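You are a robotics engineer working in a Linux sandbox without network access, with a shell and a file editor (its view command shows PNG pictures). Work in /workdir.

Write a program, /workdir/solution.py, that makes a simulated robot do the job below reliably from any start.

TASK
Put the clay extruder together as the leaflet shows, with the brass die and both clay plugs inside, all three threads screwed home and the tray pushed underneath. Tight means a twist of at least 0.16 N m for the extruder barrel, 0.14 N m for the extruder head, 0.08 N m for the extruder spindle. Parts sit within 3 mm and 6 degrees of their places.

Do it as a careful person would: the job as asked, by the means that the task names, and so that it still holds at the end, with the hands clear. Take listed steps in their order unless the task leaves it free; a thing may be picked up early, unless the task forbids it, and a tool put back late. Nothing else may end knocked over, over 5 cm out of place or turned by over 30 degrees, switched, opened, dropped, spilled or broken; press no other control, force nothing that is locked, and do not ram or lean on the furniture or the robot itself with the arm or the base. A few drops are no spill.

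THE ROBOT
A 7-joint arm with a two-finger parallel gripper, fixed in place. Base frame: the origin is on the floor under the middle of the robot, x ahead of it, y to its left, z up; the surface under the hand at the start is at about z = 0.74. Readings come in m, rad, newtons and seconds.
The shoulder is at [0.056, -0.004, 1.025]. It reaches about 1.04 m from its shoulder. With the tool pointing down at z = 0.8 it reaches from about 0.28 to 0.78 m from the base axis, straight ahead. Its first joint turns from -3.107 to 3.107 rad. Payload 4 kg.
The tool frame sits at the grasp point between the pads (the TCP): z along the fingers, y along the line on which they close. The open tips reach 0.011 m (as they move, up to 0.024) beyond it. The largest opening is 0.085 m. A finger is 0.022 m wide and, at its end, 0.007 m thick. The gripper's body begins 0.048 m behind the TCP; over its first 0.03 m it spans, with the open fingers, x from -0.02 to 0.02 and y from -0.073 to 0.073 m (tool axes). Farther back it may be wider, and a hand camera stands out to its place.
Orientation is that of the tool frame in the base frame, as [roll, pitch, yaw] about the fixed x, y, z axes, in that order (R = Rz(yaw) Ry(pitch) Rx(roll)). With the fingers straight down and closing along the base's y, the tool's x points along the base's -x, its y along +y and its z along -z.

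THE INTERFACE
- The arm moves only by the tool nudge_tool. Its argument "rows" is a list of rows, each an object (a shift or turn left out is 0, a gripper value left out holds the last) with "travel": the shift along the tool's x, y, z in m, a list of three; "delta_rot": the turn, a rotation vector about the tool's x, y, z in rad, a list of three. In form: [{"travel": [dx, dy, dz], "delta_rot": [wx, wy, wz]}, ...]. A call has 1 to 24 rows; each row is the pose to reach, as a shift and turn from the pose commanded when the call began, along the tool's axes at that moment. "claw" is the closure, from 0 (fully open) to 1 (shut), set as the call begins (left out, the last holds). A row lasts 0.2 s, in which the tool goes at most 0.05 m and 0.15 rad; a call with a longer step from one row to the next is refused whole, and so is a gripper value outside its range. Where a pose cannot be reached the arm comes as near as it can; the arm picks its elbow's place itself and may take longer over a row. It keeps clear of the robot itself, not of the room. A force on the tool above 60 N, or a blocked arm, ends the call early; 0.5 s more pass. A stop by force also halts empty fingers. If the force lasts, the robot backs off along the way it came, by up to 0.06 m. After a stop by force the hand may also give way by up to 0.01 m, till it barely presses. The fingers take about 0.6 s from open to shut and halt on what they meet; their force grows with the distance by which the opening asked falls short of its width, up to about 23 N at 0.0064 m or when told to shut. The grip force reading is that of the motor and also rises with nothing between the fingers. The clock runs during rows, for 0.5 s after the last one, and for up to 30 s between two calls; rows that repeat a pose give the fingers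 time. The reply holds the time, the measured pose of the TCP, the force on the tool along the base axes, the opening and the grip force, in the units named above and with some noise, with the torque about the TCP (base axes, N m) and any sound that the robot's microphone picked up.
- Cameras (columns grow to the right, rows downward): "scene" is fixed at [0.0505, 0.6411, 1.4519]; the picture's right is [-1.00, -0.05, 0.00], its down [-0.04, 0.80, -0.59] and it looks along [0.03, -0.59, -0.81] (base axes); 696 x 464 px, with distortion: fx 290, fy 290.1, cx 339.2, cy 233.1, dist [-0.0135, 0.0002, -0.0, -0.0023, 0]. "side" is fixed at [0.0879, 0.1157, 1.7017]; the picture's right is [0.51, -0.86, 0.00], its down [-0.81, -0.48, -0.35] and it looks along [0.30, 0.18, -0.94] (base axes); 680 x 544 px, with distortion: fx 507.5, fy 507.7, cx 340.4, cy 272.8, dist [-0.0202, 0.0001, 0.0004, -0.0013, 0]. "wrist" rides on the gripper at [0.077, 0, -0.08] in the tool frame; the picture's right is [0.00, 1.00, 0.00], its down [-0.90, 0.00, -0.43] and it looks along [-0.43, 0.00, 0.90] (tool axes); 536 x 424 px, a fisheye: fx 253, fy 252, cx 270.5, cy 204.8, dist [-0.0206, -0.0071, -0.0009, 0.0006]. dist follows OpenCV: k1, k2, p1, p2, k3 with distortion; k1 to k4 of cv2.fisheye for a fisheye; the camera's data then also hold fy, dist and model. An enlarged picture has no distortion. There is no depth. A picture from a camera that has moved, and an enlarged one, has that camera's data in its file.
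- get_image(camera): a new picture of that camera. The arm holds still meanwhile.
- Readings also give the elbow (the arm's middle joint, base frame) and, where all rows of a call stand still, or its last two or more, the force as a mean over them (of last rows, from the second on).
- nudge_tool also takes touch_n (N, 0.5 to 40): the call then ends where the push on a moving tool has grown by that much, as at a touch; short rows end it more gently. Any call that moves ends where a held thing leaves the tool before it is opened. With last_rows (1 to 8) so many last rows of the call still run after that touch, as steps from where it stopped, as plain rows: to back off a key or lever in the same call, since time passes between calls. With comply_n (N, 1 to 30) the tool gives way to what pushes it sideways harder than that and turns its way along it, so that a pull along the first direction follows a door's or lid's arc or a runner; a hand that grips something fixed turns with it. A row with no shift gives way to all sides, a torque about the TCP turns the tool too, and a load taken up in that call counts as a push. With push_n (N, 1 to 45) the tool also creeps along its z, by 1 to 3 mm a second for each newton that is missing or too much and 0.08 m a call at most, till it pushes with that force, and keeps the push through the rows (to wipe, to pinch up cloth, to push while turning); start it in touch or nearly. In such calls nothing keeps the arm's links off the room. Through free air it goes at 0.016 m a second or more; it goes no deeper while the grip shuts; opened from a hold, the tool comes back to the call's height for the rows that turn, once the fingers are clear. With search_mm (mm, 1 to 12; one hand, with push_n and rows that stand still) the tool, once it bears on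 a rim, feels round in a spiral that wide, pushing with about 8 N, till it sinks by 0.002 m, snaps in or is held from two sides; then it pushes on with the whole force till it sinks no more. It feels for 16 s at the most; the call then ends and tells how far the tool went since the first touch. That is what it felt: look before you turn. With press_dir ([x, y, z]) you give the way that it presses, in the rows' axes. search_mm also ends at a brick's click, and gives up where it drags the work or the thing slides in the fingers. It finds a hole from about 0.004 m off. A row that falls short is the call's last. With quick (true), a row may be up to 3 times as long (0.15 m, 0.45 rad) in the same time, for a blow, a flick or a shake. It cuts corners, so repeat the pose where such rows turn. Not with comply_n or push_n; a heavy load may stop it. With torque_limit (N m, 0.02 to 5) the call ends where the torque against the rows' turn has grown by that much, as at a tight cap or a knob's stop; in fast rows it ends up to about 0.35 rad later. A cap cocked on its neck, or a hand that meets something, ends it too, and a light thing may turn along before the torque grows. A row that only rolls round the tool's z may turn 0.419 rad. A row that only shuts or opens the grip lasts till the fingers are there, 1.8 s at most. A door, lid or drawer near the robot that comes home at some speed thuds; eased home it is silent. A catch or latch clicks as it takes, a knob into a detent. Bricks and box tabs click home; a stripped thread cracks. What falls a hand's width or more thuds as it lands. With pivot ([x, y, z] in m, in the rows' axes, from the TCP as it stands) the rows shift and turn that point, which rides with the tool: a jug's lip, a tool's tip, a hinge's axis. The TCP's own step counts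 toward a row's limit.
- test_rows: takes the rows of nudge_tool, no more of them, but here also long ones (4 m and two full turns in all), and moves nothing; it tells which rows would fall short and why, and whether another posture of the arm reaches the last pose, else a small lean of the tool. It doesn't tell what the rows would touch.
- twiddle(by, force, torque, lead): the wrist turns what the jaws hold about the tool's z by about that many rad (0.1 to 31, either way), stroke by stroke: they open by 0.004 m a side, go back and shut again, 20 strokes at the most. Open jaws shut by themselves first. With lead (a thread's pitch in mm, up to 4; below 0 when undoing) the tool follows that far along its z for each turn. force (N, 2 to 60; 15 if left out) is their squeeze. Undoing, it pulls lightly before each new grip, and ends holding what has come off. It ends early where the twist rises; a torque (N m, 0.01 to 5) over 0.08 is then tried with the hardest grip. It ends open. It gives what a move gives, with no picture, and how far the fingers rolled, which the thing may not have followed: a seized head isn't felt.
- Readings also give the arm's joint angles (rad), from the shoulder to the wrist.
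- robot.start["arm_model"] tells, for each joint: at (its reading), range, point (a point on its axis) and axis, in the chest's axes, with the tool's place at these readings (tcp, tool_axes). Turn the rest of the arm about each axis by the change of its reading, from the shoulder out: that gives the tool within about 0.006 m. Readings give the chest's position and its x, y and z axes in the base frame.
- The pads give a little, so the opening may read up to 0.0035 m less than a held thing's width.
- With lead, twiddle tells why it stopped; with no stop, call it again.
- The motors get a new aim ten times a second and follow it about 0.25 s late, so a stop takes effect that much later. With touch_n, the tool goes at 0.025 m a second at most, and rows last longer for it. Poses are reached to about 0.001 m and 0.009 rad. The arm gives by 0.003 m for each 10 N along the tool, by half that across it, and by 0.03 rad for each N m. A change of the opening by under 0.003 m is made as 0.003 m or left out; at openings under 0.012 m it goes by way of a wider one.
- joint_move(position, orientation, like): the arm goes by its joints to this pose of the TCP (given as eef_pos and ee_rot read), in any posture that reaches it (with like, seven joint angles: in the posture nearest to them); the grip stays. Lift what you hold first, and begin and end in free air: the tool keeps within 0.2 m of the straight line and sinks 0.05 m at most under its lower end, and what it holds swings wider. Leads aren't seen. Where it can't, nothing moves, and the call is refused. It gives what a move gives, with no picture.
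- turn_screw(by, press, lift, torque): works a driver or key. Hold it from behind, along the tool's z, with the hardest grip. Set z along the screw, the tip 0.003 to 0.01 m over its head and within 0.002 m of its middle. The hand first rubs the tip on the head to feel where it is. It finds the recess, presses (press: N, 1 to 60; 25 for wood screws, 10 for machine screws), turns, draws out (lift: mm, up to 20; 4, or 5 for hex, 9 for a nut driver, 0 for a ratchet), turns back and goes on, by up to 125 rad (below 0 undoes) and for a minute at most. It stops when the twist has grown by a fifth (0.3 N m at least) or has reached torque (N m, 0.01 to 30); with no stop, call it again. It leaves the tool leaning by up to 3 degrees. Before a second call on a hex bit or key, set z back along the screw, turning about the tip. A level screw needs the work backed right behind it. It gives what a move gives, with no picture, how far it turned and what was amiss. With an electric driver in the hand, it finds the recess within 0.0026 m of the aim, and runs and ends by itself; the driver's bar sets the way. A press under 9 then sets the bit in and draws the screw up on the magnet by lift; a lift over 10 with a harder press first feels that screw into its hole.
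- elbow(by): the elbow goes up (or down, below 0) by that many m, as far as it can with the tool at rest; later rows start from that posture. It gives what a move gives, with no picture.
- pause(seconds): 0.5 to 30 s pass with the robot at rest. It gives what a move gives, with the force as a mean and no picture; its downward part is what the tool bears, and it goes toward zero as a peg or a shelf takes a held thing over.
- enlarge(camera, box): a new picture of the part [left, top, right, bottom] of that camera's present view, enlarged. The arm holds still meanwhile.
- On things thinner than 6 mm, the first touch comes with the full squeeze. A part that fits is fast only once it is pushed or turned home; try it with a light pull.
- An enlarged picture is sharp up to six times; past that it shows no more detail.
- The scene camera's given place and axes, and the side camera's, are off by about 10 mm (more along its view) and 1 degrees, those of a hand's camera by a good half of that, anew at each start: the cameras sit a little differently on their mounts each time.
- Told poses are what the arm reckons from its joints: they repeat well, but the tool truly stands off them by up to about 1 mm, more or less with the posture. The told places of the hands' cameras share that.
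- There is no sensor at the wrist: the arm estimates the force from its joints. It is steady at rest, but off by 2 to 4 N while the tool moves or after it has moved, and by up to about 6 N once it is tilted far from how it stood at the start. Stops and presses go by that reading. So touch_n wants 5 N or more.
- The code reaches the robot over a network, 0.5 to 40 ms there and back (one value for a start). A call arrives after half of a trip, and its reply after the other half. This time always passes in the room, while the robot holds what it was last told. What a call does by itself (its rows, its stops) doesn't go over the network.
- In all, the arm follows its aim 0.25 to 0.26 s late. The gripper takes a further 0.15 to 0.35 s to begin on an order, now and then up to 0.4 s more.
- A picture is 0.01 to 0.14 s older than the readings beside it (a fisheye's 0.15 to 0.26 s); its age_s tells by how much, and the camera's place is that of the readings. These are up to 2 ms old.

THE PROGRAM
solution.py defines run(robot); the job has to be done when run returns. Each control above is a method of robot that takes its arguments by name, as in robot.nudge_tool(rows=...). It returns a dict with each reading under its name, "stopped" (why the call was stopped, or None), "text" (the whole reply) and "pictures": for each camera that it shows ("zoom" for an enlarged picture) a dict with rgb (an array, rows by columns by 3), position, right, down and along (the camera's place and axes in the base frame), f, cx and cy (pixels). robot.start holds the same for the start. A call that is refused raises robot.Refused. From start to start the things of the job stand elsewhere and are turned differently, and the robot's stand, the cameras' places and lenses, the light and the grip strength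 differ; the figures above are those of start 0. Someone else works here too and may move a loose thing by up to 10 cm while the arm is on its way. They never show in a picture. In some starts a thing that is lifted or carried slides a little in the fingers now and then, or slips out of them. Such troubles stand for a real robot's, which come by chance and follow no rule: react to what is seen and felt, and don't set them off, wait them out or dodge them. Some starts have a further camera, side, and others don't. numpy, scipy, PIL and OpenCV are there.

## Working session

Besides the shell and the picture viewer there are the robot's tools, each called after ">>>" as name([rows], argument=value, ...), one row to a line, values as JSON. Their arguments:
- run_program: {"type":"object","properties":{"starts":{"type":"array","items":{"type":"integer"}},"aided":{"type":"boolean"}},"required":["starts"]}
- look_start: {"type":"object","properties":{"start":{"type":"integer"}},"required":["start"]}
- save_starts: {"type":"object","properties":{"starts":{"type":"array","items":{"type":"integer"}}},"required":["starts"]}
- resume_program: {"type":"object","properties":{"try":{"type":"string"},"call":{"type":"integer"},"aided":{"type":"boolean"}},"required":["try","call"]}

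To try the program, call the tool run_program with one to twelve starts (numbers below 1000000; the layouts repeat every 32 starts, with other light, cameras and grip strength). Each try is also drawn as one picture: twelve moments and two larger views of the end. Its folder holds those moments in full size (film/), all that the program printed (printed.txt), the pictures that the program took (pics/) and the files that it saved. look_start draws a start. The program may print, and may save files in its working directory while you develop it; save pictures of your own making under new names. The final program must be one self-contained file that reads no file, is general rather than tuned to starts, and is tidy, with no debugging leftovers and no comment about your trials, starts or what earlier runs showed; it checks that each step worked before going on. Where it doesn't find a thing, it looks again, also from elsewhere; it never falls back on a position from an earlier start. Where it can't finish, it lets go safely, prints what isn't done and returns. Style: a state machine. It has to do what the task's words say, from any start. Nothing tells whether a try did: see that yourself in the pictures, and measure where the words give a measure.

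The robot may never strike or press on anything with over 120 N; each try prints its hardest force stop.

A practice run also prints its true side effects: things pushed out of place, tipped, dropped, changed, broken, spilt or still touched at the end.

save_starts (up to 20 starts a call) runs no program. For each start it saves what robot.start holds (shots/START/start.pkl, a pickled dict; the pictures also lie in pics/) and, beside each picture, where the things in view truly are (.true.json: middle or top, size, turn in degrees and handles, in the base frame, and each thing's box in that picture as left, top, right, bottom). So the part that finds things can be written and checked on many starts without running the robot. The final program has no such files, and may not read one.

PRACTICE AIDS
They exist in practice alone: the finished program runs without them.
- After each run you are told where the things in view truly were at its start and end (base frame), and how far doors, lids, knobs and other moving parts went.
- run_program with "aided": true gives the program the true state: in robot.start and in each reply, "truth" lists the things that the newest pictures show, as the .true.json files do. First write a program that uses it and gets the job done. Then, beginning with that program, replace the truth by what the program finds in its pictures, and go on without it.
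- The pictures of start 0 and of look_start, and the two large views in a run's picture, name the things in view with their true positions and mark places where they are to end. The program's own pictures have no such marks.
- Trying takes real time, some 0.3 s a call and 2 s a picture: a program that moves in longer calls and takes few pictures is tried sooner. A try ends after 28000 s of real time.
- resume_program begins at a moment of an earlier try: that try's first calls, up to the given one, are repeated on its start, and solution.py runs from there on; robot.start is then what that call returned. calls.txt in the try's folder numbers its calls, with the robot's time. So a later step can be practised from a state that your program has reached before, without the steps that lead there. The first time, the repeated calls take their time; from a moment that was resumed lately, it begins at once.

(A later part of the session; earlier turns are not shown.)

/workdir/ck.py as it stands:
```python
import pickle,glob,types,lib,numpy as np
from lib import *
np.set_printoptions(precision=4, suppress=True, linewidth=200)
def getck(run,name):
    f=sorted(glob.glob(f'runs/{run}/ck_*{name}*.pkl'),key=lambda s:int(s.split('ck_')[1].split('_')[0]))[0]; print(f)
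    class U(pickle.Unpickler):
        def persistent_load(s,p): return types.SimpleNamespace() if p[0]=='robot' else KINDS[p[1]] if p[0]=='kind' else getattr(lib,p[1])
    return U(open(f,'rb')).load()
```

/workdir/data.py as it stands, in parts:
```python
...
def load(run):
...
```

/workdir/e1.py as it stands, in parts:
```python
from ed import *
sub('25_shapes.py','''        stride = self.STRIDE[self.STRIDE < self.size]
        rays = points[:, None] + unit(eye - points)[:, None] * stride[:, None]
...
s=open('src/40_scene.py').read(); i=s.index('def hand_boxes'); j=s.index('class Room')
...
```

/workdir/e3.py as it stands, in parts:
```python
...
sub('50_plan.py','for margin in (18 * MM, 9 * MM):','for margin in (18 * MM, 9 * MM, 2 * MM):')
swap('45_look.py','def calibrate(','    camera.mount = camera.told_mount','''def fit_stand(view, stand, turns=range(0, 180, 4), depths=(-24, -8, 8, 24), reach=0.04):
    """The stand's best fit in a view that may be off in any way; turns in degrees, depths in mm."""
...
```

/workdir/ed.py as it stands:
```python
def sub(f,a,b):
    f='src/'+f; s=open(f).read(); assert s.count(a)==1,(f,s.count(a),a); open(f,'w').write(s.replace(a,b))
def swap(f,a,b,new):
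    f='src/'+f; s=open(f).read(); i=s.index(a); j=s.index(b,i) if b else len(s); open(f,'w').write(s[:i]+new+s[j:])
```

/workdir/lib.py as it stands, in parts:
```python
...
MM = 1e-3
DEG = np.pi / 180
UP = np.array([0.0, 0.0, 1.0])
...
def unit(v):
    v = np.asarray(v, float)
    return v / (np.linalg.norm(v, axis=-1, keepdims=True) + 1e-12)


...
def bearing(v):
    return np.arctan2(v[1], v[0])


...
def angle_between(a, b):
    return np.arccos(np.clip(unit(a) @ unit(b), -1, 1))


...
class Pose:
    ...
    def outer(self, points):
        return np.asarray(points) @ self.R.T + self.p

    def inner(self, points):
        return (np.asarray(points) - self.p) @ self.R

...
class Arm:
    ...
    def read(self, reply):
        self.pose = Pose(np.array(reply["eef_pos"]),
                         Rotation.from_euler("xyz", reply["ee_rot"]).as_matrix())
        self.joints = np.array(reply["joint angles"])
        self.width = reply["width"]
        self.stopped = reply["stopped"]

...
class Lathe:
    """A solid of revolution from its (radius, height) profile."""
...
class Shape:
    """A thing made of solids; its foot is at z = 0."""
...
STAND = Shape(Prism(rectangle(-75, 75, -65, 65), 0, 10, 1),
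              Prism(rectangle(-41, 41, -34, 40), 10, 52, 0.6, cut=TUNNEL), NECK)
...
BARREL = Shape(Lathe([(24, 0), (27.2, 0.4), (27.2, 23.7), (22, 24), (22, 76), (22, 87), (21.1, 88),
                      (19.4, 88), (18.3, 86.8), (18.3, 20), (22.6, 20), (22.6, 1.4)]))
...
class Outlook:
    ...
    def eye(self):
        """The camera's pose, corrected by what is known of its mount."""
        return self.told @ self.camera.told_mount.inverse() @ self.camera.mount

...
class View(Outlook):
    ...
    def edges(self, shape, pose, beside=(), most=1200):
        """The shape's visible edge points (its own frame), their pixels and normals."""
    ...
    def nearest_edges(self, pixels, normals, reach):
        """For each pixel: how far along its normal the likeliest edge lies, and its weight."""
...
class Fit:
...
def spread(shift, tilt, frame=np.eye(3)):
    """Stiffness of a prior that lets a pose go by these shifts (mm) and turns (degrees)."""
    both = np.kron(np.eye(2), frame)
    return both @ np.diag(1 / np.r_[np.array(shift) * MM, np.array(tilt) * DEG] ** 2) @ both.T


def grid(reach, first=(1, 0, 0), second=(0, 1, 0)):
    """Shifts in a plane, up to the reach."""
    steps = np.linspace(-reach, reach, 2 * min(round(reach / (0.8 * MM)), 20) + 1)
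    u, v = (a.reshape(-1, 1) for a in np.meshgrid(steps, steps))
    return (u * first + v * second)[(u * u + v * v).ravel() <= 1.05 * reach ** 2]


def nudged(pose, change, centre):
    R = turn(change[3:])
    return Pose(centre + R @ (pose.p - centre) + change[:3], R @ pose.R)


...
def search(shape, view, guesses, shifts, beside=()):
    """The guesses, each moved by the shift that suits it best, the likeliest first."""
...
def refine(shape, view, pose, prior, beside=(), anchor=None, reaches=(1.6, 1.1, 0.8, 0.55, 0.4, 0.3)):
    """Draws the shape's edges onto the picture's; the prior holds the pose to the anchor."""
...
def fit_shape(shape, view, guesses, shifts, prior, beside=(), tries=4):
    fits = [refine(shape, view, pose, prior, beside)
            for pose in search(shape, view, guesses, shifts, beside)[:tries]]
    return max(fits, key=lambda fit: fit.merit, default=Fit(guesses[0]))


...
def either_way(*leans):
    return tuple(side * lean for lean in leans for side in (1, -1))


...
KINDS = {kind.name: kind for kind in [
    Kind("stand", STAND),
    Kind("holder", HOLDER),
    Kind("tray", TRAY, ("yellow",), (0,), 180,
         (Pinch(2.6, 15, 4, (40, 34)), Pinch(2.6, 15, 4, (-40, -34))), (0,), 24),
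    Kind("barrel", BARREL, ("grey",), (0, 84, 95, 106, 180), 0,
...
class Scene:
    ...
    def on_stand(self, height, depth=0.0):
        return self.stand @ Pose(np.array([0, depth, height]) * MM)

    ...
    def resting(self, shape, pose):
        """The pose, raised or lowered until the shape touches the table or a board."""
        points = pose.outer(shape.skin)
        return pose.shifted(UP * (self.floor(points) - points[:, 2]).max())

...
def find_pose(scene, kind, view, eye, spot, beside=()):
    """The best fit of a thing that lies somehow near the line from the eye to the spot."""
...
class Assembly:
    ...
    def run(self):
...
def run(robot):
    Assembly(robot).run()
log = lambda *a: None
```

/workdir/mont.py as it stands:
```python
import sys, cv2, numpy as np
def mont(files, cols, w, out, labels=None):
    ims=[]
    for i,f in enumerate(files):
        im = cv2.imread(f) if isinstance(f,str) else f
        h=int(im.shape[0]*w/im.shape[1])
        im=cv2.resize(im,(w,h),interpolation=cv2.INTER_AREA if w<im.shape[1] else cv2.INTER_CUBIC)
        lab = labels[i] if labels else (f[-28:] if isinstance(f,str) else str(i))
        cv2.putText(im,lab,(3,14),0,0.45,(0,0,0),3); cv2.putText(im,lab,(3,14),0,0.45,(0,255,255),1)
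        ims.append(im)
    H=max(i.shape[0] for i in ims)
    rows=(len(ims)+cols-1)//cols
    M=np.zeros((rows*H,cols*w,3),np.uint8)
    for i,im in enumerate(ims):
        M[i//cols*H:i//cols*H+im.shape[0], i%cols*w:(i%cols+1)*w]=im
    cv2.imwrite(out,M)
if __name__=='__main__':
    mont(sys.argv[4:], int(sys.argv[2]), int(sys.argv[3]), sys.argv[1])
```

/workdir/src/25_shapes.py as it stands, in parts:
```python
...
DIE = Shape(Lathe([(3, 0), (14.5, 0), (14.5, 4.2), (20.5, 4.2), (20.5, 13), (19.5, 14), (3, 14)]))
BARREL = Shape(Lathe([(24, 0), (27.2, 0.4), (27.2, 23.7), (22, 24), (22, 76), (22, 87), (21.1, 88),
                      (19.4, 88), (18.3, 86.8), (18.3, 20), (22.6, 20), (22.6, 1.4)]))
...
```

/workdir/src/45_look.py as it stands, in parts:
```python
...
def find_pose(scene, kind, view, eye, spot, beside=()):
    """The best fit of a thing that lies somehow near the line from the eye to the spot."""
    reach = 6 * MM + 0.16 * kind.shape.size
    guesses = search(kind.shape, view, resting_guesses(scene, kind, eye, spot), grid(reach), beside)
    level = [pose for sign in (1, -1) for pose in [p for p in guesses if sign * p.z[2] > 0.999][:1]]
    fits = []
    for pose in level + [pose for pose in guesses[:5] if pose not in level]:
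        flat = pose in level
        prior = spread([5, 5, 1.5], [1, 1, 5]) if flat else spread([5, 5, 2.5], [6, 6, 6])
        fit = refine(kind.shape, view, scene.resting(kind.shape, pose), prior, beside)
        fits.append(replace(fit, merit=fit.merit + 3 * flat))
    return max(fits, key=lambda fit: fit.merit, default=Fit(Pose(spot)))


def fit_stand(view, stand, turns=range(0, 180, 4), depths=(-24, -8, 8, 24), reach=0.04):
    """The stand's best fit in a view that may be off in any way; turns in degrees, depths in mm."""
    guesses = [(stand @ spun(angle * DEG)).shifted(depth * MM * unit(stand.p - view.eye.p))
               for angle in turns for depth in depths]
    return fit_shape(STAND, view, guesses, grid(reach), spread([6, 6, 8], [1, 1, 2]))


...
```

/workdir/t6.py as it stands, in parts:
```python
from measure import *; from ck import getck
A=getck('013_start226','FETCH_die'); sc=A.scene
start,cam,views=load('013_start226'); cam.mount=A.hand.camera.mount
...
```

```bash
cd /workdir; python3 - <<'E'
import re,glob,numpy as np
np.set_printoptions(precision=1,suppress=True,linewidth=200)
def vec(s): return np.array(s.split(),float)
R={}
for f in sorted(glob.glob('/workdir/runs/0[12][0-9]_start*/log.txt')):
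    if int(f.split('/')[-2][:3])<18: continue
    z=None;tk=None;sight=None;st=''
    for l in open(f):
        if l.startswith('=='): st=l.split()[1]
        m=re.search(r'\[([-\d. ]+)\] F ',l)
        if m and l[0]=='#':
            z=vec(m.group(1))[2]
            if "'claw': 1.0" in l and st=='FETCH': tk=z
        if l.startswith('take'): lean=int(l.split()[3]); tilt=float(l.split()[-2])
        if l.startswith('sight') and st=='INSERT': sight=vec(re.search(r'\[(.*)\]',l).group(1))[2]
        if l.startswith('insert'):
            n=l.split()[1]; foot=float(l.split()[3])
            R.setdefault(n,[]).append((foot,sight,(z-tk) if lean==0 and tilt<3 else np.nan))
for n in ('die','barrel','head','spindle'):
    a=np.array(R[n]); print(n,len(a),'foot %.1f sd %.2f'%(a[:,0].mean(),a[:,0].std()),'sight %.1f sd %.2f'%(a[:,1].mean(),a[:,1].std()),'foot+sight sd %.2f'%(a[:,0]+a[:,1]).std(),'corr %.2f'%np.corrcoef(a[:,0],a[:,1])[0,1])
    print('  foot',np.sort(a[:,0])); print('  f+s ',np.sort(a[:,0]+a[:,1]))
    if n=='spindle': print('  geo ',np.sort(a[:,2]+12))
E
grep -h "search_mm" runs/0[12][0-9]_start*/log.txt | sed 's/.*mean force//' | cut -c1-200 | tail -14
```

```text
die 41 foot 60.5 sd 0.77 sight 0.1 sd 0.37 foot+sight sd 0.76 corr -0.27
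  foot [59.3 59.5 59.6 59.6 59.6 59.7 59.8 59.9 59.9 60.1 60.1 60.1 60.1 60.2 60.3 60.3 60.3 60.3 60.3 60.4 60.5 60.5 60.5 60.6 60.6 60.7 60.8 60.8 60.8 60.8 60.9 60.9 60.9 60.9 61.  61.  61.4 61.5 61.6
 63.  63. ]
  f+s  [59.7 59.7 59.7 59.8 59.8 59.9 59.9 60.  60.  60.2 60.2 60.2 60.2 60.3 60.3 60.3 60.3 60.4 60.5 60.5 60.5 60.5 60.5 60.5 60.6 60.6 60.7 60.7 60.8 60.8 60.9 61.  61.1 61.2 61.2 61.3 61.4 61.9 62.2
 62.4 63.3]
barrel 40 foot 59.0 sd 2.68 sight 0.2 sd 0.41 foot+sight sd 2.68 corr -0.05
  foot [55.3 56.9 57.3 57.4 57.5 57.6 57.6 57.7 57.8 57.8 57.9 58.1 58.2 58.2 58.2 58.2 58.3 58.5 58.5 58.5 58.5 58.6 58.6 58.8 58.9 58.9 58.9 58.9 59.  59.  59.1 59.2 59.2 59.3 59.4 59.8 61.6 62.5 62.5
 73.6]
  f+s  [55.5 56.9 57.2 57.2 57.3 57.5 57.6 57.7 58.1 58.3 58.3 58.3 58.4 58.4 58.5 58.5 58.5 58.6 58.6 58.7 58.7 58.7 58.7 58.8 58.8 59.  59.  59.1 59.1 59.3 59.3 59.4 59.5 59.8 59.9 59.9 61.  63.2 63.2
 73.5]
head 39 foot 135.8 sd 0.62 sight 0.3 sd 0.28 foot+sight sd 0.66 corr -0.11
  foot [134.5 135.  135.  135.1 135.1 135.3 135.4 135.4 135.4 135.5 135.5 135.5 135.5 135.6 135.6 135.7 135.7 135.7 135.7 135.7 135.7 135.7 135.8 135.8 135.8 135.9 136.  136.  136.1 136.2 136.3 136.3 136.3
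 136.4 136.5 136.8 136.9 137.2 137.8]
  f+s  [135.  135.1 135.1 135.4 135.6 135.6 135.6 135.7 135.7 135.7 135.8 135.8 135.9 135.9 135.9 135.9 136.  136.  136.  136.1 136.1 136.1 136.1 136.2 136.2 136.3 136.4 136.4 136.5 136.5 136.7 136.8 136.9
 136.9 136.9 137.2 137.3 137.6 138. ]
spindle 41 foot 155.6 sd 1.09 sight -0.2 sd 0.65 foot+sight sd 0.74 corr -0.75
  foot [153.4 154.  154.  154.  154.2 154.2 154.6 154.6 154.6 154.7 154.8 154.8 154.9 154.9 155.2 155.2 155.3 155.4 155.5 155.5 155.6 155.6 155.6 155.7 155.7 155.7 155.9 156.1 156.1 156.2 156.3 156.4 156.4
 156.5 156.7 156.7 157.1 157.4 157.7 157.8 157.9]
  f+s  [154.1 154.1 154.2 154.4 154.5 154.6 154.7 154.8 154.9 154.9 154.9 155.  155.  155.  155.1 155.1 155.1 155.2 155.2 155.2 155.2 155.3 155.3 155.5 155.5 155.5 155.6 155.6 155.7 155.8 155.8 155.8 155.9
 155.9 156.  156.2 156.3 156.3 156.3 156.9 157.9]
  geo  [154.  154.3 154.3 154.4 154.5 154.6 154.6 154.6 154.6 154.6 154.6 154.6 154.7 154.7 154.7 154.7 154.7 154.8 154.8 154.8 155.  155.1 155.1 155.3 159.6 159.8   nan   nan   nan   nan   nan   nan   nan
   nan   nan   nan   nan   nan   nan   nan   nan]
: [-1.53, 1.03, 7.9] | the tool went since the first touch: [-0.0011, -0.0011, -0.002] | stopped in row 3: it sank and bears again, or is held from two sides; the commanded pose is now the measured on
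: [-2.41, 1.14, 3.07] | the tool went since the first touch: [-0.0027, -0.0029, -0.0161] | stopped in row 3: it sank and bears again, or is held from two sides; the commanded pose is now the measured 
: [-0.81, 1.87, 6.95] | the tool went since the first touch: [-0.0003, -0.0016, 0.0]
: [1.02, 0.31, 7.83] | the tool went since the first touch: [0.0001, 0.0, -0.0001]
: [0.68, 0.19, 6.16] | the tool went since the first touch: [-0.0001, -0.0002, -0.0003]
: [-0.95, 0.07, 3.7] | the tool went since the first touch: [-0.001, -0.0015, 0.0001] | stopped in row 3: it sank and bears again, or is held from two sides; the commanded pose is now the measured one
: [0.81, 1.57, 4.8] | the tool went since the first touch: [0.0015, 0.0009, 0.0]
: [0.26, 0.01, 6.53] | the tool went since the first touch: [-0.0004, 0.0019, -0.0006]
: [1.29, -3.86, 5.51] | the tool went since the first touch: [-0.0008, 0.0002, -0.0002]
: [0.35, -1.58, 8.21] | the tool went since the first touch: [-0.0001, 0.0, -0.0001] | stopped in row 3: it sank and bears again, or is held from two sides; the commanded pose is now the measured one
: [-1.46, -0.18, 7.84] | the tool went since the first touch: [-0.0007, 0.0012, -0.0005] | stopped in row 3: it sank and bears again, or is held from two sides; the commanded pose is now the measured 
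: [-1.36, 1.33, 4.49] | the tool went since the first touch: [0.0023, 0.0025, -0.0138] | stopped in row 3: it sank and bears again, or is held from two sides; the commanded pose is now the measured on
: [0.55, 0.37, 7.54] | the tool went since the first touch: [-0.0004, -0.0002, 0.0]
: [0.73, 0.18, 7.42] | the tool went since the first touch: [-0.0016, -0.0004, 0.0003]
```

```bash
cd /workdir; cat fm.py | head -30; grep -B2 -m3 "identify grey \[0.83" runs/023_start361/log.txt | grep pic; cat data.py | head -40
```

```text
import sys,glob,re
from mont import mont
# fm.py width cols run:call[_k] ...
fs=[]
for a in sys.argv[3:]:
    r,c=a.split(':'); k=c.split('_')[1] if '_' in c else '1'; c=int(c.split('_')[0])
    l=[f for f in sorted(glob.glob(f'runs/{r}/fit_*_{k}.jpg')) if int(re.search(r'fit_(\d+)',f).group(1))>=c]
    fs.append(l[0])
mont(fs,int(sys.argv[2]),int(sys.argv[1]),'v/a.png',[f[5:-4].replace('start','').replace('/fit_',' ') for f in fs])
#43 pic 20 SURVEY die {'camera': 'wrist', 'box': [204, 24, 339, 159]}
#85 pic 39 SURVEY die {'camera': 'wrist', 'box': [202, 27, 337, 161]}
#136 pic 60 SURVEY die {'camera': 'wrist', 'box': [202, 25, 337, 159]}
import pickle, cv2, numpy as np, types
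from lib import *
np.set_printoptions(precision=4, suppress=True, linewidth=200)
def load(run):
    D=pickle.load(open(f'runs/{run}/shots.pkl','rb'))
    cam=types.SimpleNamespace(load=[]); views=[]
    for s in D['shots']:
        pc=dict(s['pic']); pc['rgb']=cv2.imdecode(np.frombuffer(pc['jpg'],np.uint8),1)[:,:,::-1].copy()
        st=s['state']
        cam.arm=types.SimpleNamespace(pose=Pose(np.array(st['eef_pos']),Rotation.from_euler('xyz',st['ee_rot']).as_matrix()),width=st['width'])
        if not hasattr(cam,'lens'):
            cam.lens=pc; cam.told_mount=cam.mount=cam.arm.pose.inverse()@picture_pose(pc)
        v=View(cam,pc); v.tag=s['tag']; v.truth=s['truth']; v.n=s['n']; v.i=len(views); v.kind=s['kind']; v.opt=s.get('opt',{}); views.append(v)
    return D['start'],cam,views
def truth(start,views,name):
    for tr in [start.get('truth')]+[v.truth for v in views]:
        l=[t for t in tr or [] if name in t['name']]
        if l: return l

import os, lib
def calib(run,start,cam,views):
    fn='v/cal_%s.pkl'%run
    if run and os.path.exists(fn):
        cam.mount,S=pickle.load(open(fn,'rb')); return S
    t=truth(start,views,'stand')[0]
    S=calibrate(cam,[v for v in views if v.tag=='cal'][:4],np.array(t['centre'])+[.012,-.01,0])
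    if run: pickle.dump((cam.mount,S),open(fn,'wb'))
    return S
```

```bash
cd /workdir; cat > t17.py <<'E'
from data import *
import sys
from ck import getck
start,cam,views=load('023_start361')
A=getck('023_start361','FETCH_die')
cam.mount=A.hand.camera.mount
v=views[20]; sc=A.scene
f=find_pose(sc,KINDS['barrel'],v,v.eye.p,np.array([0.8147,0.1341,0.772]))
print(f.support,f.merit,f.pose.outer(BARREL.middle),angle_between(f.pose.z,UP)/DEG)
im=v.rgb[:,:,::-1].copy(); im2=im.copy()
_,px,nm=v.edges(BARREL,f.pose); off,w=v.nearest_edges(px,nm,1.2)
h=w*np.exp(-(off/1.2)**2)
for p,k in zip(px,h): cv2.circle(im2,tuple(np.round(p).astype(int).tolist()),1,(0,255,0) if k>0.4 else (255,0,255),-1)
cv2.imwrite('v/a.png',cv2.resize(np.hstack([im,im2]),None,fx=1.3,fy=1.3,interpolation=cv2.INTER_CUBIC)); print(im.shape)
E
python3 t17.py; grep -h "identify grey" runs/0[12][0-9]_start*/log.txt | python3 -c "
import sys,re,numpy as np
a=[]
for l in sys.stdin:
    m=re.findall(r\"\('(\w+)', (?:np.float64\()?([\d.]+)\)?, (-?\d+)\)\",l)
    b=max(m,key=lambda e:int(e[2])); a.append((b[0],float(b[1]),int(b[2])))
for n in ('barrel','spindle','plug'):
    x=np.array([e[2] for e in a if e[0]==n and e[1]>0.35]); print(n,np.histogram(x,[-50,0,5,10,13,16,20,25,30,40,60,200])[0])
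"
```

```text
runs/023_start361/ck_91_FETCH_die.pkl
0.39720296116738363 14.482651787686844 [0.8147 0.1341 0.772 ] 83.07886696018019
(536, 536, 3)
barrel [12 13  6 17 16 13  9 25 48 49 18]
spindle [  7   8  12   8   5   2   2   4  78 152   0]
plug [  5  14  31   7   9   5   4   6 120 243   5]
```

View /workdir/v/a.png

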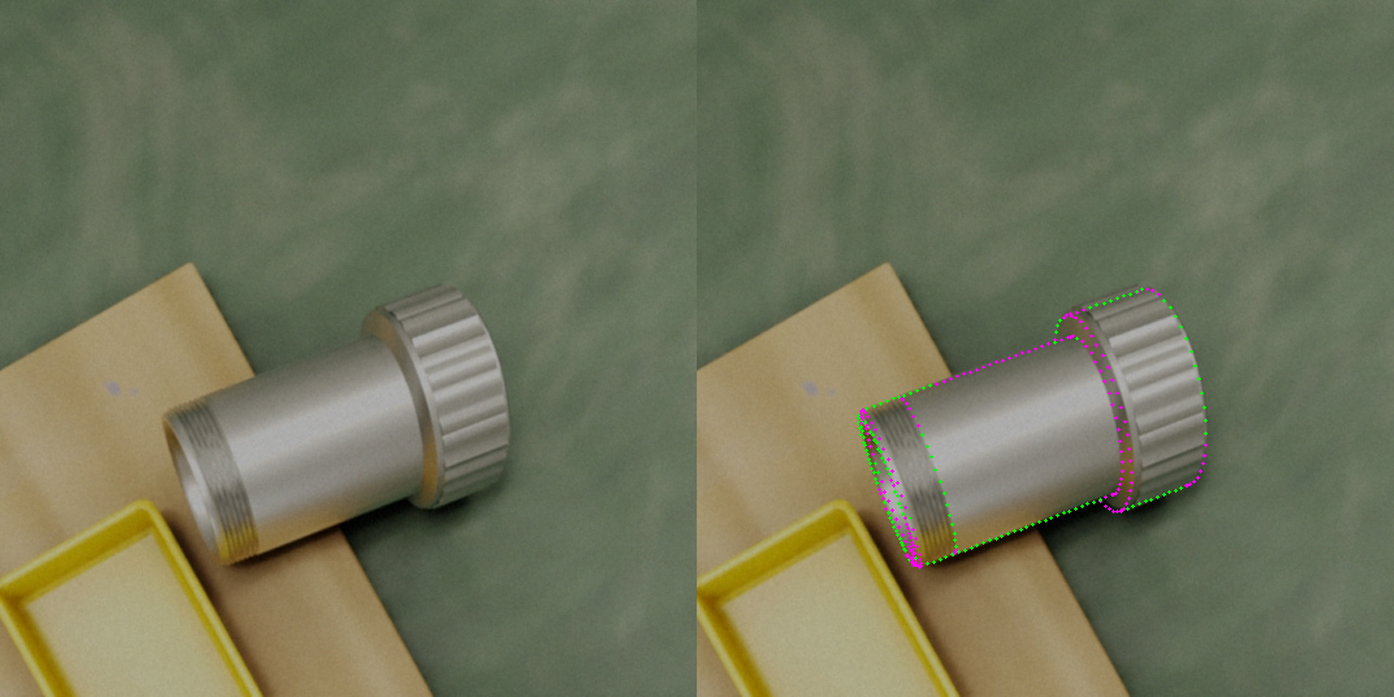

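```bash
cd /workdir; cat ck.py; python3 - <<'E'
from ed import *
swap('45_look.py','    fits = []\n    for pose in level','def fit_stand','''    fits = [refine(kind.shape, view, scene.resting(kind.shape, pose), spread([5, 5, 1.5], [1, 1, 5]), beside)
            for pose in level]
    fits = [replace(fit, merit=fit.merit + 3) for fit in fits]
    prior = spread([5, 5, 2.5], [6, 6, 6])
    leaning = [refine(kind.shape, view, scene.resting(kind.shape, pose), prior, beside)
               for pose in guesses[:5] if pose not in level]
    if leaning:
        pose = max(leaning, key=lambda fit: fit.merit).pose
        hinge, centre = unit(np.cross(UP, pose.z)), pose.outer(kind.shape.middle)
        leaning += [refine(kind.shape, view, nudged(pose, np.r_[np.zeros(3), hinge * angle * DEG], centre),
                           prior, beside) for angle in either_way(4, 8)]
    return max(fits + leaning, key=lambda fit: fit.merit, default=Fit(Pose(spot)))


''')
E
./build.sh full; sed -n 18,50p src/45_look.py; cat > t18.py <<'E'
from data import *
import sys,re,glob
from ck import getck
from multiprocessing import Pool
def one(run):
    L=open(f'runs/{run}/log.txt').read().split('\n'); out=[]
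    jobs=[]
    for a,b in zip(L,L[1:]):
        if b.startswith('identify grey') and ' pic ' in a:
            m=re.findall(r"\('(\w+)', (?:np.float64\()?([\d.]+)\)?, (-?\d+)\)",b); best=max(m,key=lambda e:int(e[2]))
            if best[0]=='barrel' and int(best[2])>4:
                c=np.array(re.findall(r'\[([^\[\]]*)\]$',b)[0].split(),float); T=int(b.split(' T ')[1].split()[0])
                jobs.append((int(a.split()[2]),c,int(best[2]),T))
    if not jobs: return out
    start,cam,views=load(run); A=getck(run,'FETCH_die'); cam.mount=A.hand.camera.mount
    for i,c,m,T in jobs[:2]:
        v=views[i]; f=find_pose(A.scene,KINDS['barrel'],v,v.eye.p,c)
        out.append('%s %d old %d T%d new %d T%d s%.2f'%(run[-3:],i,m,T,f.merit,round(angle_between(f.pose.z,UP)/DEG),f.support))
    return out
runs=[f.split('/')[1] for f in sorted(glob.glob('runs/0[12][0-9]_start*/log.txt')) if f[5:8] in('018','020','023')]
with Pool(6) as p:
    R=[x for r in p.map(one,runs) for x in r]
for i in range(0,len(R),3): print(' | '.join(R[i:i+3]))
E
nproc; time python3 t18.py 2>&1 | grep -v "^runs/"
```

```text
import pickle,glob,types,lib,numpy as np
from lib import *
np.set_printoptions(precision=4, suppress=True, linewidth=200)
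def getck(run,name):
    f=sorted(glob.glob(f'runs/{run}/ck_*{name}*.pkl'),key=lambda s:int(s.split('ck_')[1].split('_')[0]))[0]; print(f)
    class U(pickle.Unpickler):
        def persistent_load(s,p): return types.SimpleNamespace() if p[0]=='robot' else KINDS[p[1]] if p[0]=='kind' else getattr(lib,p[1])
    return U(open(f,'rb')).load()
                point = eye + (spot - eye) * (height - eye[2]) / (spot[2] - eye[2])
                pose = scene.resting(kind.shape, Pose(point - pose.R @ patch, pose.R))
                height = pose.outer(patch)[2]
            guesses.append(pose)
    return guesses


def find_pose(scene, kind, view, eye, spot, beside=()):
    """The best fit of a thing that lies somehow near the line from the eye to the spot."""
    reach = 6 * MM + 0.16 * kind.shape.size
    guesses = search(kind.shape, view, resting_guesses(scene, kind, eye, spot), grid(reach), beside)
    level = [pose for sign in (1, -1) for pose in [p for p in guesses if sign * p.z[2] > 0.999][:1]]
    fits = [refine(kind.shape, view, scene.resting(kind.shape, pose), spread([5, 5, 1.5], [1, 1, 5]), beside)
            for pose in level]
    fits = [replace(fit, merit=fit.merit + 3) for fit in fits]
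    prior = spread([5, 5, 2.5], [6, 6, 6])
    leaning = [refine(kind.shape, view, scene.resting(kind.shape, pose), prior, beside)
               for pose in guesses[:5] if pose not in level]
    if leaning:
        pose = max(leaning, key=lambda fit: fit.merit).pose
        hinge, centre = unit(np.cross(UP, pose.z)), pose.outer(kind.shape.middle)
        leaning += [refine(kind.shape, view, nudged(pose, np.r_[np.zeros(3), hinge * angle * DEG], centre),
                           prior, beside) for angle in either_way(4, 8)]
    return max(fits + leaning, key=lambda fit: fit.merit, default=Fit(Pose(spot)))


def fit_stand(view, stand, turns=range(0, 180, 4), depths=(-24, -8, 8, 24), reach=0.04):
    """The stand's best fit in a view that may be off in any way; turns in degrees, depths in mm."""
    guesses = [(stand @ spun(angle * DEG)).shifted(depth * MM * unit(stand.p - view.eye.p))
               for angle in turns for depth in depths]
    return fit_shape(STAND, view, guesses, grid(reach), spread([6, 6, 8], [1, 1, 2]))


2
292 20 old 45 T96 new 44 T95 s0.55 | 292 39 old 41 T96 new 41 T96 s0.55 | 300 17 old 20 T104 new 22 T99 s0.46
300 21 old 28 T97 new 33 T95 s0.49 | 301 19 old 29 T95 new 28 T95 s0.46 | 302 24 old 47 T95 new 42 T95 s0.55
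302 45 old 49 T96 new 52 T94 s0.60 | 303 21 old 55 T95 new 62 T95 s0.61 | 305 24 old 29 T96 new 31 T95 s0.50
305 105 old 13 T86 new 14 T86 s0.40 | 306 20 old 36 T95 new 36 T95 s0.55 | 307 19 old 49 T96 new 52 T98 s0.58
308 20 old 31 T97 new 35 T97 s0.46 | 309 18 old 54 T96 new 54 T96 s0.55 | 310 20 old 35 T96 new 35 T96 s0.51
304 21 old 29 T94 new 34 T98 s0.52 | 311 17 old 42 T95 new 41 T95 s0.56 | 312 23 old 28 T95 new 28 T95 s0.45
312 46 old 28 T95 new 31 T97 s0.46 | 313 19 old 50 T98 new 51 T98 s0.58 | 314 17 old 31 T96 new 31 T96 s0.50
315 20 old 26 T84 new 28 T84 s0.47 | 316 20 old 51 T94 new 66 T96 s0.61 | 317 20 old 41 T96 new 37 T96 s0.53
318 17 old 16 T95 new 31 T94 s0.54 | 318 23 old 22 T93 new 35 T99 s0.50 | 319 19 old 57 T96 new 57 T96 s0.58
320 19 old 32 T96 new 31 T97 s0.48 | 321 18 old 31 T94 new 31 T94 s0.52 | 321 39 old 31 T94 new 33 T94 s0.53
341 19 old 45 T94 new 70 T96 s0.63 | 341 35 old 67 T96 new 66 T96 s0.62 | 353 18 old 39 T94 new 38 T94 s0.54
354 18 old 26 T96 new 66 T96 s0.63 | 355 19 old 29 T96 new 29 T96 s0.47 | 355 37 old 36 T95 new 37 T95 s0.48
356 22 old 40 T96 new 44 T94 s0.57 | 356 40 old 41 T94 new 41 T94 s0.56 | 357 20 old 36 T95 new 35 T95 s0.48
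358 22 old 28 T96 new 26 T96 s0.44 | 359 20 old 50 T106 new 62 T105 s0.62 | 359 36 old 63 T105 new 64 T105 s0.62
360 22 old 44 T95 new 44 T95 s0.57 | 361 20 old 14 T83 new 14 T83 s0.40 | 361 24 old 14 T83 new 10 T83 s0.39
362 18 old 47 T96 new 52 T95 s0.58 | 363 18 old 16 T95 new 17 T95 s0.42
real	0m45.253s
user	1m23.497s
sys	0m4.094s
```

```bash
cd /workdir; cat > t17.py <<'E'
from data import *
import sys
from ck import getck
start,cam,views=load('023_start361')
A=getck('023_start361','FETCH_die')
cam.mount=A.hand.camera.mount
v=views[20]; sc=A.scene
f=find_pose(sc,KINDS['barrel'],v,v.eye.p,np.array([0.8147,0.1341,0.772]))
p0=f.pose; c=p0.outer(BARREL.middle); hinge=unit(np.cross(UP,p0.z)); R=[]
for a in range(-12,13,2):
  for b in (-4,0,4):
    g=nudged(p0,np.r_[0,0,0,hinge*a*DEG+UP*b*DEG],c)
    f=fit_shape(BARREL,v,[g],grid(4*MM),spread([5,5,2.5],[6,6,6])); R.append(f)
    if f.merit>8: print(a,b,round(f.support,2),round(f.merit),f.pose.outer(BARREL.middle),round(angle_between(f.pose.z,UP)/DEG,1),round(bearing(f.pose.z)/DEG,1))
f=max(R,key=lambda f:f.merit)
im=v.rgb[:,:,::-1].copy()[200:460,100:420]; K=2.2; im=cv2.resize(im,None,fx=K,fy=K,interpolation=cv2.INTER_CUBIC); im2=im.copy()
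_,px,nm=v.edges(BARREL,f.pose); off,w=v.nearest_edges(px,nm,1.2)
h=w*np.exp(-(off/1.2)**2)
for p,k in zip(px,h): cv2.circle(im2,tuple(np.round((p-[100,200]+.5)*K-.5).astype(int).tolist()),1,(0,255,0) if k>0.4 else (255,0,255),-1)
cv2.imwrite('v/a.png',np.hstack([im,im2]))
E
python3 t17.py
```

```text
runs/023_start361/ck_91_FETCH_die.pkl
-4 0 0.38 9 [0.8153 0.134  0.7711] 80.3 123.5
-2 0 0.4 15 [0.8148 0.1341 0.7719] 83.0 122.3
0 0 0.4 15 [0.8148 0.1341 0.7718] 83.1 122.3
2 0 0.39 11 [0.8149 0.1341 0.7727] 83.4 122.9
```

View /workdir/v/a.png

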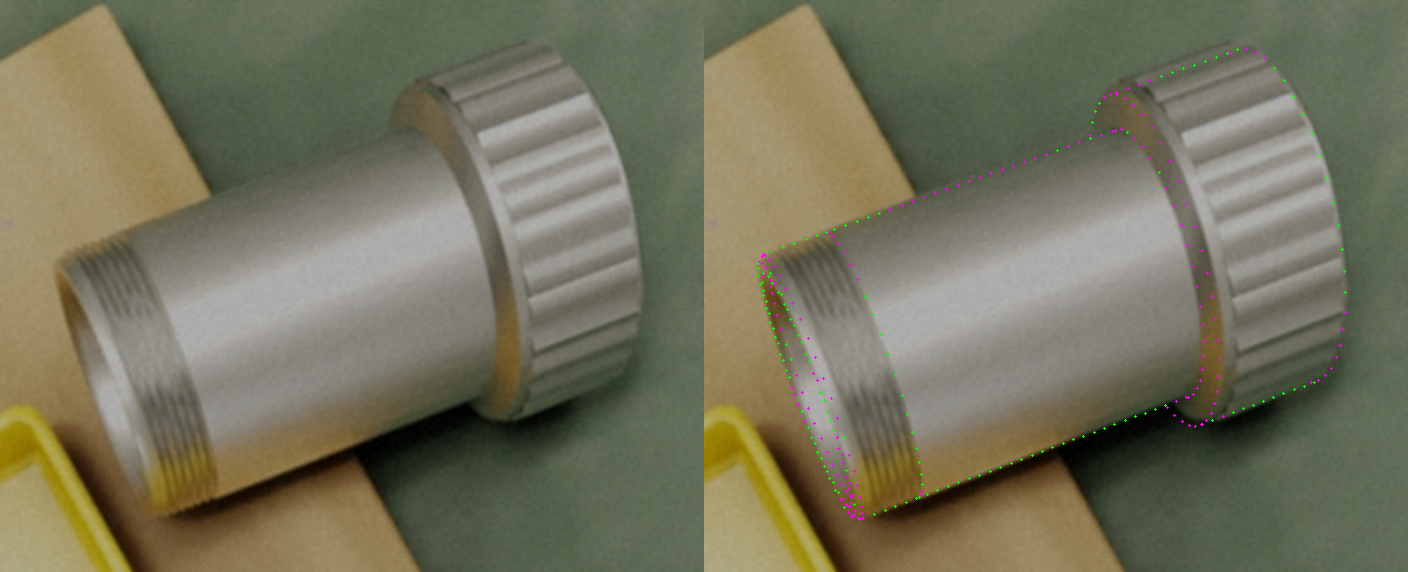

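```bash
cd /workdir; cat > t17.py <<'E'
from data import *
import sys
from ck import getck
start,cam,views=load('023_start361')
A=getck('023_start361','FETCH_die')
cam.mount=A.hand.camera.mount
v=views[20]; sc=A.scene
f=find_pose(sc,KINDS['barrel'],v,v.eye.p,np.array([0.8147,0.1341,0.772]))
p0=f.pose; c=p0.outer(BARREL.middle); hinge=unit(np.cross(UP,p0.z)); R=[]
for a in range(-12,3,2):
  best=None
  for b in range(-8,9,2):
    g=nudged(p0,np.r_[0,0,0,hinge*a*DEG+UP*b*DEG],c)
    f=fit_shape(BARREL,v,[g],grid(3*MM),spread([5,5,2.5],[.1,.1,.1])); 
    if best is None or f.merit>best.merit: best=f
  f=best;R.append(f)
  print(a,round(f.support,2),round(f.merit),f.pose.outer(BARREL.middle),round(angle_between(f.pose.z,UP)/DEG,1),round(bearing(f.pose.z)/DEG,1))
ims=[]
for f in (R[2],R[3]):
  im=v.rgb[:,:,::-1].copy()[200:460,100:420]; K=2.2; im2=cv2.resize(im,None,fx=K,fy=K,interpolation=cv2.INTER_CUBIC)
  _,px,nm=v.edges(BARREL,f.pose); off,w=v.nearest_edges(px,nm,1.2)
  h=w*np.exp(-(off/1.2)**2)
  for p,k in zip(px,h): cv2.circle(im2,tuple(np.round((p-[100,200]+.5)*K-.5).astype(int).tolist()),2,(0,255,0) if k>0.4 else (255,0,255),-1)
  ims.append(im2)
cv2.imwrite('v/a.png',np.hstack(ims))
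print(v.eye.p)
E
python3 t17.py
```

```text
runs/023_start361/ck_91_FETCH_die.pkl
-12 0.28 -24 [0.8155 0.1332 0.7711] 71.1 126.4
-10 0.28 -23 [0.816  0.1338 0.7698] 73.1 126.4
-8 0.28 -17 [0.8156 0.134  0.7707] 75.1 126.3
-6 0.33 -7 [0.8154 0.134  0.7702] 77.1 124.3
-4 0.35 2 [0.8155 0.1341 0.7706] 79.1 124.3
-2 0.34 -1 [0.8155 0.1341 0.7718] 81.1 124.3
0 0.4 15 [0.8148 0.1341 0.7719] 83.1 122.3
2 0.38 10 [0.8145 0.1342 0.7734] 85.1 122.3
[0.697  0.1082 1.0501]
```

View /workdir/v/a.png

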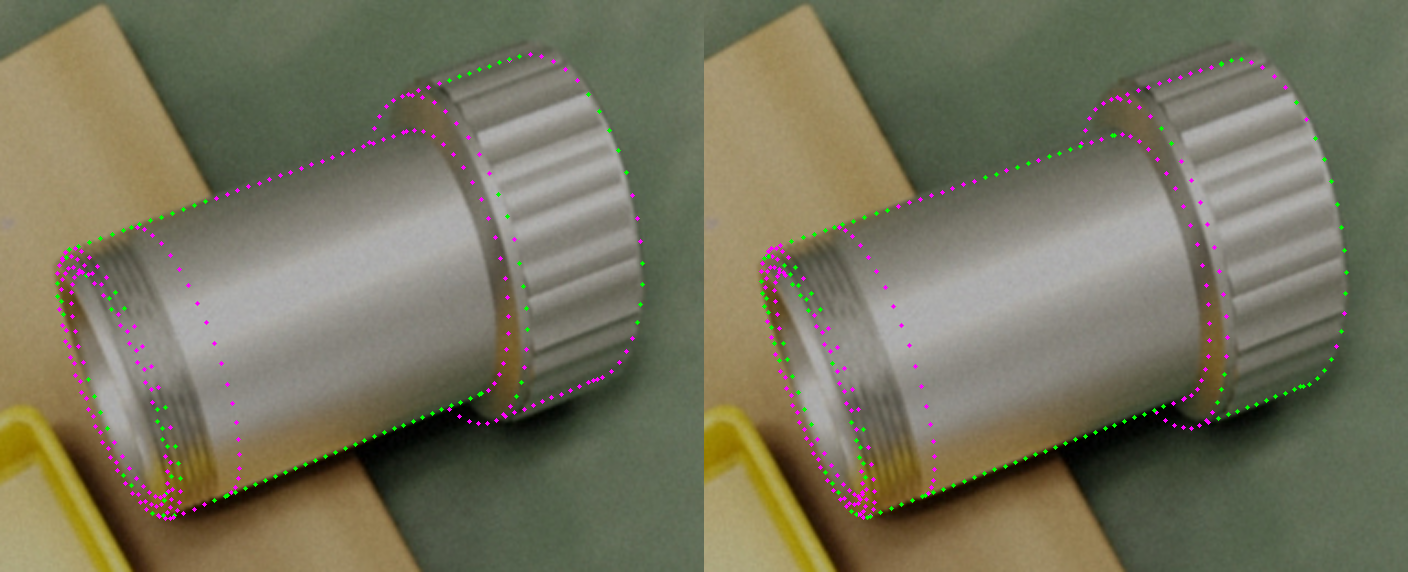

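```bash
cd /workdir; cat > t19.py <<'E'
from data import *
import sys,re,glob,pickle
from ck import getck
items=[]
for f in sorted(glob.glob('runs/0[12][0-9]_start*/log.txt')):
    run=f.split('/')[1]
    if run[:3] not in('018','020','023'): continue
    L=open(f).read().split('\n'); job=None; chk=None; tk=None
    for a,b in zip(L,L[1:]):
        if b.startswith('identify grey') and ' pic ' in a and job is None:
            m=re.findall(r"\('(\w+)', (?:np.float64\()?([\d.]+)\)?, (-?\d+)\)",b); best=max(m,key=lambda e:int(e[2]))
            if best[0]=='barrel' and int(best[2])>10:
                job=(int(a.split()[2]),np.array(re.findall(r'\[([^\[\]]*)\]$',b)[0].split(),float))
        if ' pic ' in a and 'CHECK barrel' in a: chk=int(a.split()[2])
        if ' pic ' in a and 'INSERT head' in a and b.startswith('sight'): tk=int(a.split()[2])
    if job is None: continue
    start,cam,views=load(run); A=getck(run,'FETCH_die'); cam.mount=A.hand.camera.mount
    v=views[job[0]]; ft=find_pose(A.scene,KINDS['barrel'],v,v.eye.p,job[1]); items.append(('lying',run,v,ft.pose,[]))
    if chk and len(items)%2:
        B=getck(run,'FETCH_plug'); v=views[chk]; bs=[(STAND,B.scene.stand)]
        ft=fit_shape(BARREL,v,[B.scene.on_stand(54)],grid(3*MM),spread([3,3,2],[.5,.5,2]),bs); items.append(('stand',run,v,ft.pose,bs))
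    del views
for it in items: it[2].lens={k:x for k,x in it[2].lens.items() if k!='jpg'}; it[2].camera=types.SimpleNamespace(mount=it[2].camera.mount,told_mount=it[2].camera.told_mount); it[2].smooth=None
pickle.dump([(a,b,c,d,[p for _,p in e]) for a,b,c,d,e in items],open('v/barrel_views.pkl','wb')); print(len(items))
E
python3 t19.py | tail -1
cat > t20.py <<'E'
from data import *
import pickle
from multiprocessing import Pool
I=pickle.load(open('v/barrel_views.pkl','rb'))
for it in I: it[2].smooth=cv2.GaussianBlur(it[2].rgb.astype(np.float32),(0,0),0.8)
def shape(P):
    return Shape(Lathe([(P['r0'],0),(P['R'],P['z1']),(P['R'],P['z2']),(P['r3'],P['z3']),(22,P['z4']),(22,P['z5']),(22,P['z6']),(P['r7'],88),(P['r8'],88),(18.3,P['z9']),(18.3,20),(22.6,20),(22.6,P['za'])]))
def score(P):
    S=shape(P) if P else BARREL
    return np.array([refine(S,v,p,spread([5,5,1.5],[2,2,2]),[(STAND,q) for q in b],reaches=(0.8,0.5,0.35,0.3)).merit for _,_,v,p,b in I])
ly=np.array([i[0]=='lying' for i in I])
def show(n,s): print(n,'lying mean %.1f min'%s[ly].mean(),np.sort(s[ly])[:5].round(),'stand mean %.1f min'%s[~ly].mean(),np.sort(s[~ly])[:3].round(),flush=True)
if __name__=='__main__':
    show('old',score(None))
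    P=dict(r0=24,R=27.2,z1=.4,z2=22.5,r3=26,z3=24,z4=24.5,z5=76,z6=87,r7=21.1,r8=19.4,z9=86.8,za=1.4)
    best=score(P); show('init',best)
    with Pool(2) as pool:
      for step in (0.7,0.35):
        for k in P:
            for _ in range(3):
                C=[dict(P,**{k:round(P[k]+d,2)}) for d in (step,-step) if P[k]+d>=0]
                S=pool.map(score,C); j=int(np.argmax([s.mean() for s in S]))
                if S[j].mean()>best.mean()+0.15: P,best=C[j],S[j]
                else: break
        print(P); show(step,best)
E
time timeout 560 python3 t20.py
```

```text
68
old lying mean 41.5 min [15. 17. 26. 29. 30.] stand mean 73.6 min [48. 53. 60.]
init lying mean 45.9 min [23. 24. 27. 28. 31.] stand mean 74.6 min [52. 57. 59.]
{'r0': 23.3, 'R': 27.2, 'z1': 0.4, 'z2': 22.5, 'r3': 27.4, 'z3': 23.3, 'z4': 24.5, 'z5': 76, 'z6': 87, 'r7': 21.1, 'r8': 19.4, 'z9': 86.8, 'za': 1.4}
0.7 lying mean 48.6 min [21. 25. 28. 29. 34.] stand mean 86.8 min [62. 70. 73.]
{'r0': 23.3, 'R': 27.9, 'z1': 1.1, 'z2': 22.85, 'r3': 27.4, 'z3': 22.95, 'z4': 24.85, 'z5': 76.35, 'z6': 87, 'r7': 21.1, 'r8': 19.4, 'z9': 86.8, 'za': 1.4}
0.35 lying mean 60.3 min [14. 26. 45. 46. 46.] stand mean 91.0 min [67. 69. 75.]
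real	0m57.657s
user	1m48.669s
sys	0m0.183s
```

```bash
cd /workdir; python3 - <<'E'
s=open('t20.py').read()
s=s.replace("(P['r3'],P['z3']),","").replace("P=dict(r0=24,R=27.2,z1=.4,z2=22.5,r3=26,z3=24,z4=24.5,z5=76,","P=dict(R=27.9,z2=22.9,z4=24.9,r0=23.3,z1=1.1,z5=76.3,").replace("(0.7,0.35)","(0.4,0.2)").replace("reaches=(0.8,","reaches=(1.6,1.1,0.8,")
s+="    print([(I[k][1][-3:],round(best[k])) for k in np.argsort(best)[:6]])\n"
open('t20.py','w').write(s)
E
time timeout 560 python3 t20.py
```

```text
old lying mean 41.3 min [15. 17. 26. 29. 30.] stand mean 73.5 min [48. 53. 60.]
init lying mean 57.0 min [29. 30. 41. 43. 44.] stand mean 81.6 min [53. 58. 62.]
{'R': 27.1, 'z2': 23.3, 'z4': 25.3, 'r0': 23.7, 'z1': 1.1, 'z5': 76.3, 'z6': 86.6, 'r7': 21.1, 'r8': 19.4, 'z9': 86.8, 'za': 1.4}
0.4 lying mean 62.2 min [34. 42. 47. 48. 49.] stand mean 87.9 min [65. 67. 72.]
{'R': 27.1, 'z2': 23.3, 'z4': 25.3, 'r0': 23.7, 'z1': 0.9, 'z5': 76.5, 'z6': 86.6, 'r7': 21.1, 'r8': 19.4, 'z9': 86.8, 'za': 1.4}
0.2 lying mean 65.2 min [33. 40. 47. 47. 51.] stand mean 87.5 min [64. 66. 70.]
[('300', 33), ('304', 40), ('358', 47), ('361', 47), ('310', 51), ('306', 54)]
real	1m2.839s
user	1m59.225s
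sys	0m0.206s
```

```bash
cd /workdir; cat > t21.py <<'E'
from t20 import *
P={'R': 27.1, 'z2': 23.3, 'z4': 25.3, 'r0': 23.7, 'z1': 0.9, 'z5': 76.5, 'z6': 86.6, 'r7': 21.1, 'r8': 19.4, 'z9': 86.8, 'za': 1.4}
for S in (BARREL,shape(P)):
    D=[]
    for k,_,v,p,b in I:
        if k=='stand':
            st=fit_shape(STAND,v,[b[0]],grid(4*MM),spread([3,3,.7],[.3,.3,2]),[(S,p)]).pose
            f=refine(S,v,p,spread([.8,.8,3],[1,1,4]),[(STAND,q) for q in b]); D.append(st.inner(f.pose.p)*1000)
    print(np.mean(D,0),np.std(D,0))
E
python3 t21.py
```

```text
[-0.0063 -0.028  54.0179] [0.1845 0.3229 0.5002]
[ 0.0183  0.1271 54.0866] [0.0978 0.399  0.4667]
```

```bash
cd /workdir; python3 - <<'E'
from ed import *
swap('25_shapes.py','BARREL = ','PLUG = ','''BARREL = Shape(Lathe([(23.7, 0), (27.1, 0.9), (27.1, 23.3), (22, 25.3), (22, 76.5), (22, 86.6),
                      (21.1, 88), (19.4, 88), (18.3, 86.8), (18.3, 20), (22.6, 20), (22.6, 1.4)]))
''')
E
./build.sh full; python3 t18.py 2>&1 | grep -v "^runs/" | tr '|' '\n' | awk '{printf "%s:%s ", $1,$7}'; echo; python3 - <<'E'
from ed import *
swap('45_look.py','    fits = [refine(kind.shape, view, scene.resting','def fit_stand','''    fits = []
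    for pose in level + [pose for pose in guesses[:5] if pose not in level]:
        flat = pose in level
        prior = spread([5, 5, 1.5], [1, 1, 5]) if flat else spread([5, 5, 2.5], [6, 6, 6])
        fit = refine(kind.shape, view, scene.resting(kind.shape, pose), prior, beside)
        fits.append(replace(fit, merit=fit.merit + 3 * flat))
    return max(fits, key=lambda fit: fit.merit, default=Fit(Pose(spot)))


''')
E
./build.sh full; python3 t18.py 2>&1 | grep -v "^runs/" | tr '|' '\n' | awk '{printf "%s:%s ", $1,$7}'; echo; cat src/47_chart.py | sed -n '120,170p'
```

```text
292:57 292:44 300:63 300:59 301:63 302:70 302:78 303:71 305:68 305:15 306:54 307:83 308:66 309:67 310:64 304:51 311:64 312:71 312:64 313:61 314:54 315:70 316:88 317:45 318:60 318:58 319:82 320:72 321:59 321:67 341:87 341:85 353:54 354:87 355:60 355:57 356:68 356:66 357:69 358:50 359:82 359:77 360:66 361:50 361:44 362:78 363:57 
292:57 292:44 300:61 300:59 301:63 302:70 302:78 303:71 305:68 305:5 306:54 307:83 308:66 309:67 310:52 304:51 311:64 312:70 312:64 313:60 314:54 315:64 316:88 317:45 318:57 318:48 319:81 320:71 321:59 321:67 341:87 341:85 353:54 354:85 355:60 355:57 356:68 356:66 357:69 358:49 359:82 359:77 360:66 361:48 361:44 362:76 363:57 

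def anywhere(charts, colour):
    return np.any([chart.masks[colour] for chart in charts], 0)


def find_table(charts):
    found = patches(anywhere(charts, "table"), 9 * MM, 0.01)
    if not found:
        raise Setback("the table is not in view")
    return outline_of(np.vstack(found))


def find_boards(charts, table):
    boards = []
    for patch in patches(anywhere(charts, "wood") & (Chart.area(table) > 0), 15 * MM, 0.04):
        centre, (width, length), angle = cv2.minAreaRect(np.float32(patch[:, :2]))
        guess = Pose(np.r_[centre, TABLE_Z]) @ spun((angle + 90 * (width > length)) * DEG)
        view = min(charts, key=lambda chart: np.linalg.norm(chart.eye - guess.p)).view
        guesses = [guess @ spun(step * DEG) for step in range(-6, 7, 2)]
        boards.append(fit_shape(BOARD, view, guesses, grid(0.02), spread([8, 8, 1], [0.2, 0.2, 3])).pose)
    return boards


def find_leaflet(chart, table):
    """Points on the leaflet, which leans back from the edge that faces the camera."""
    paper = np.any([chart.masks[colour] for colour in ("grey", "red", "teal")], 0) & (Chart.area(table) > 0)
    paper = cv2.morphologyEx(paper.astype(np.uint8), cv2.MORPH_CLOSE, disc(6 * MM))
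    for patch in patches(ndimage.binary_fill_holes(paper), 33 * MM, 0.03)[:1]:
        feet = []
        for angle in bearing(patch.mean(0) - chart.eye) + np.arange(-50, 51) * DEG:
            depths = np.sort(patch @ heading(angle))
            marks = depths[0] + np.arange(0, 0.08, 1.5 * MM)
            before, at, after = (np.searchsorted(depths, marks + k * 9 * MM) for k in (-1, 0, 1))
            widening = (after - at) - (at - before)
            feet.append((widening.max(), angle, marks[widening.argmax()]))
        _, angle, depth = max(feet)
        foot = Pose(depth * heading(angle) + TABLE_Z * UP) @ spun(angle - np.pi / 2)
        along, behind, _ = foot.inner(patch).T
        along = along[behind < 0.035]
        return foot.outer([[x, 0.36 * z, z] for z in np.arange(0, 0.28, 8 * MM)
                           for x in np.arange(along.min() - 0.012, along.max() + 0.016, 8 * MM)])
    return np.zeros((0, 3))


def find_cloth(charts, table):
    """Points on a box round any yellow thing that is too large to be a part."""
    found = patches(anywhere(charts, "yellow") & (Chart.area(table) > 0), 21 * MM, 0.018)[:1]
    return np.vstack([np.zeros((0, 3))] + [patch[::5] + z * UP for patch in found for z in (0, 0.03, 0.06)])
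```

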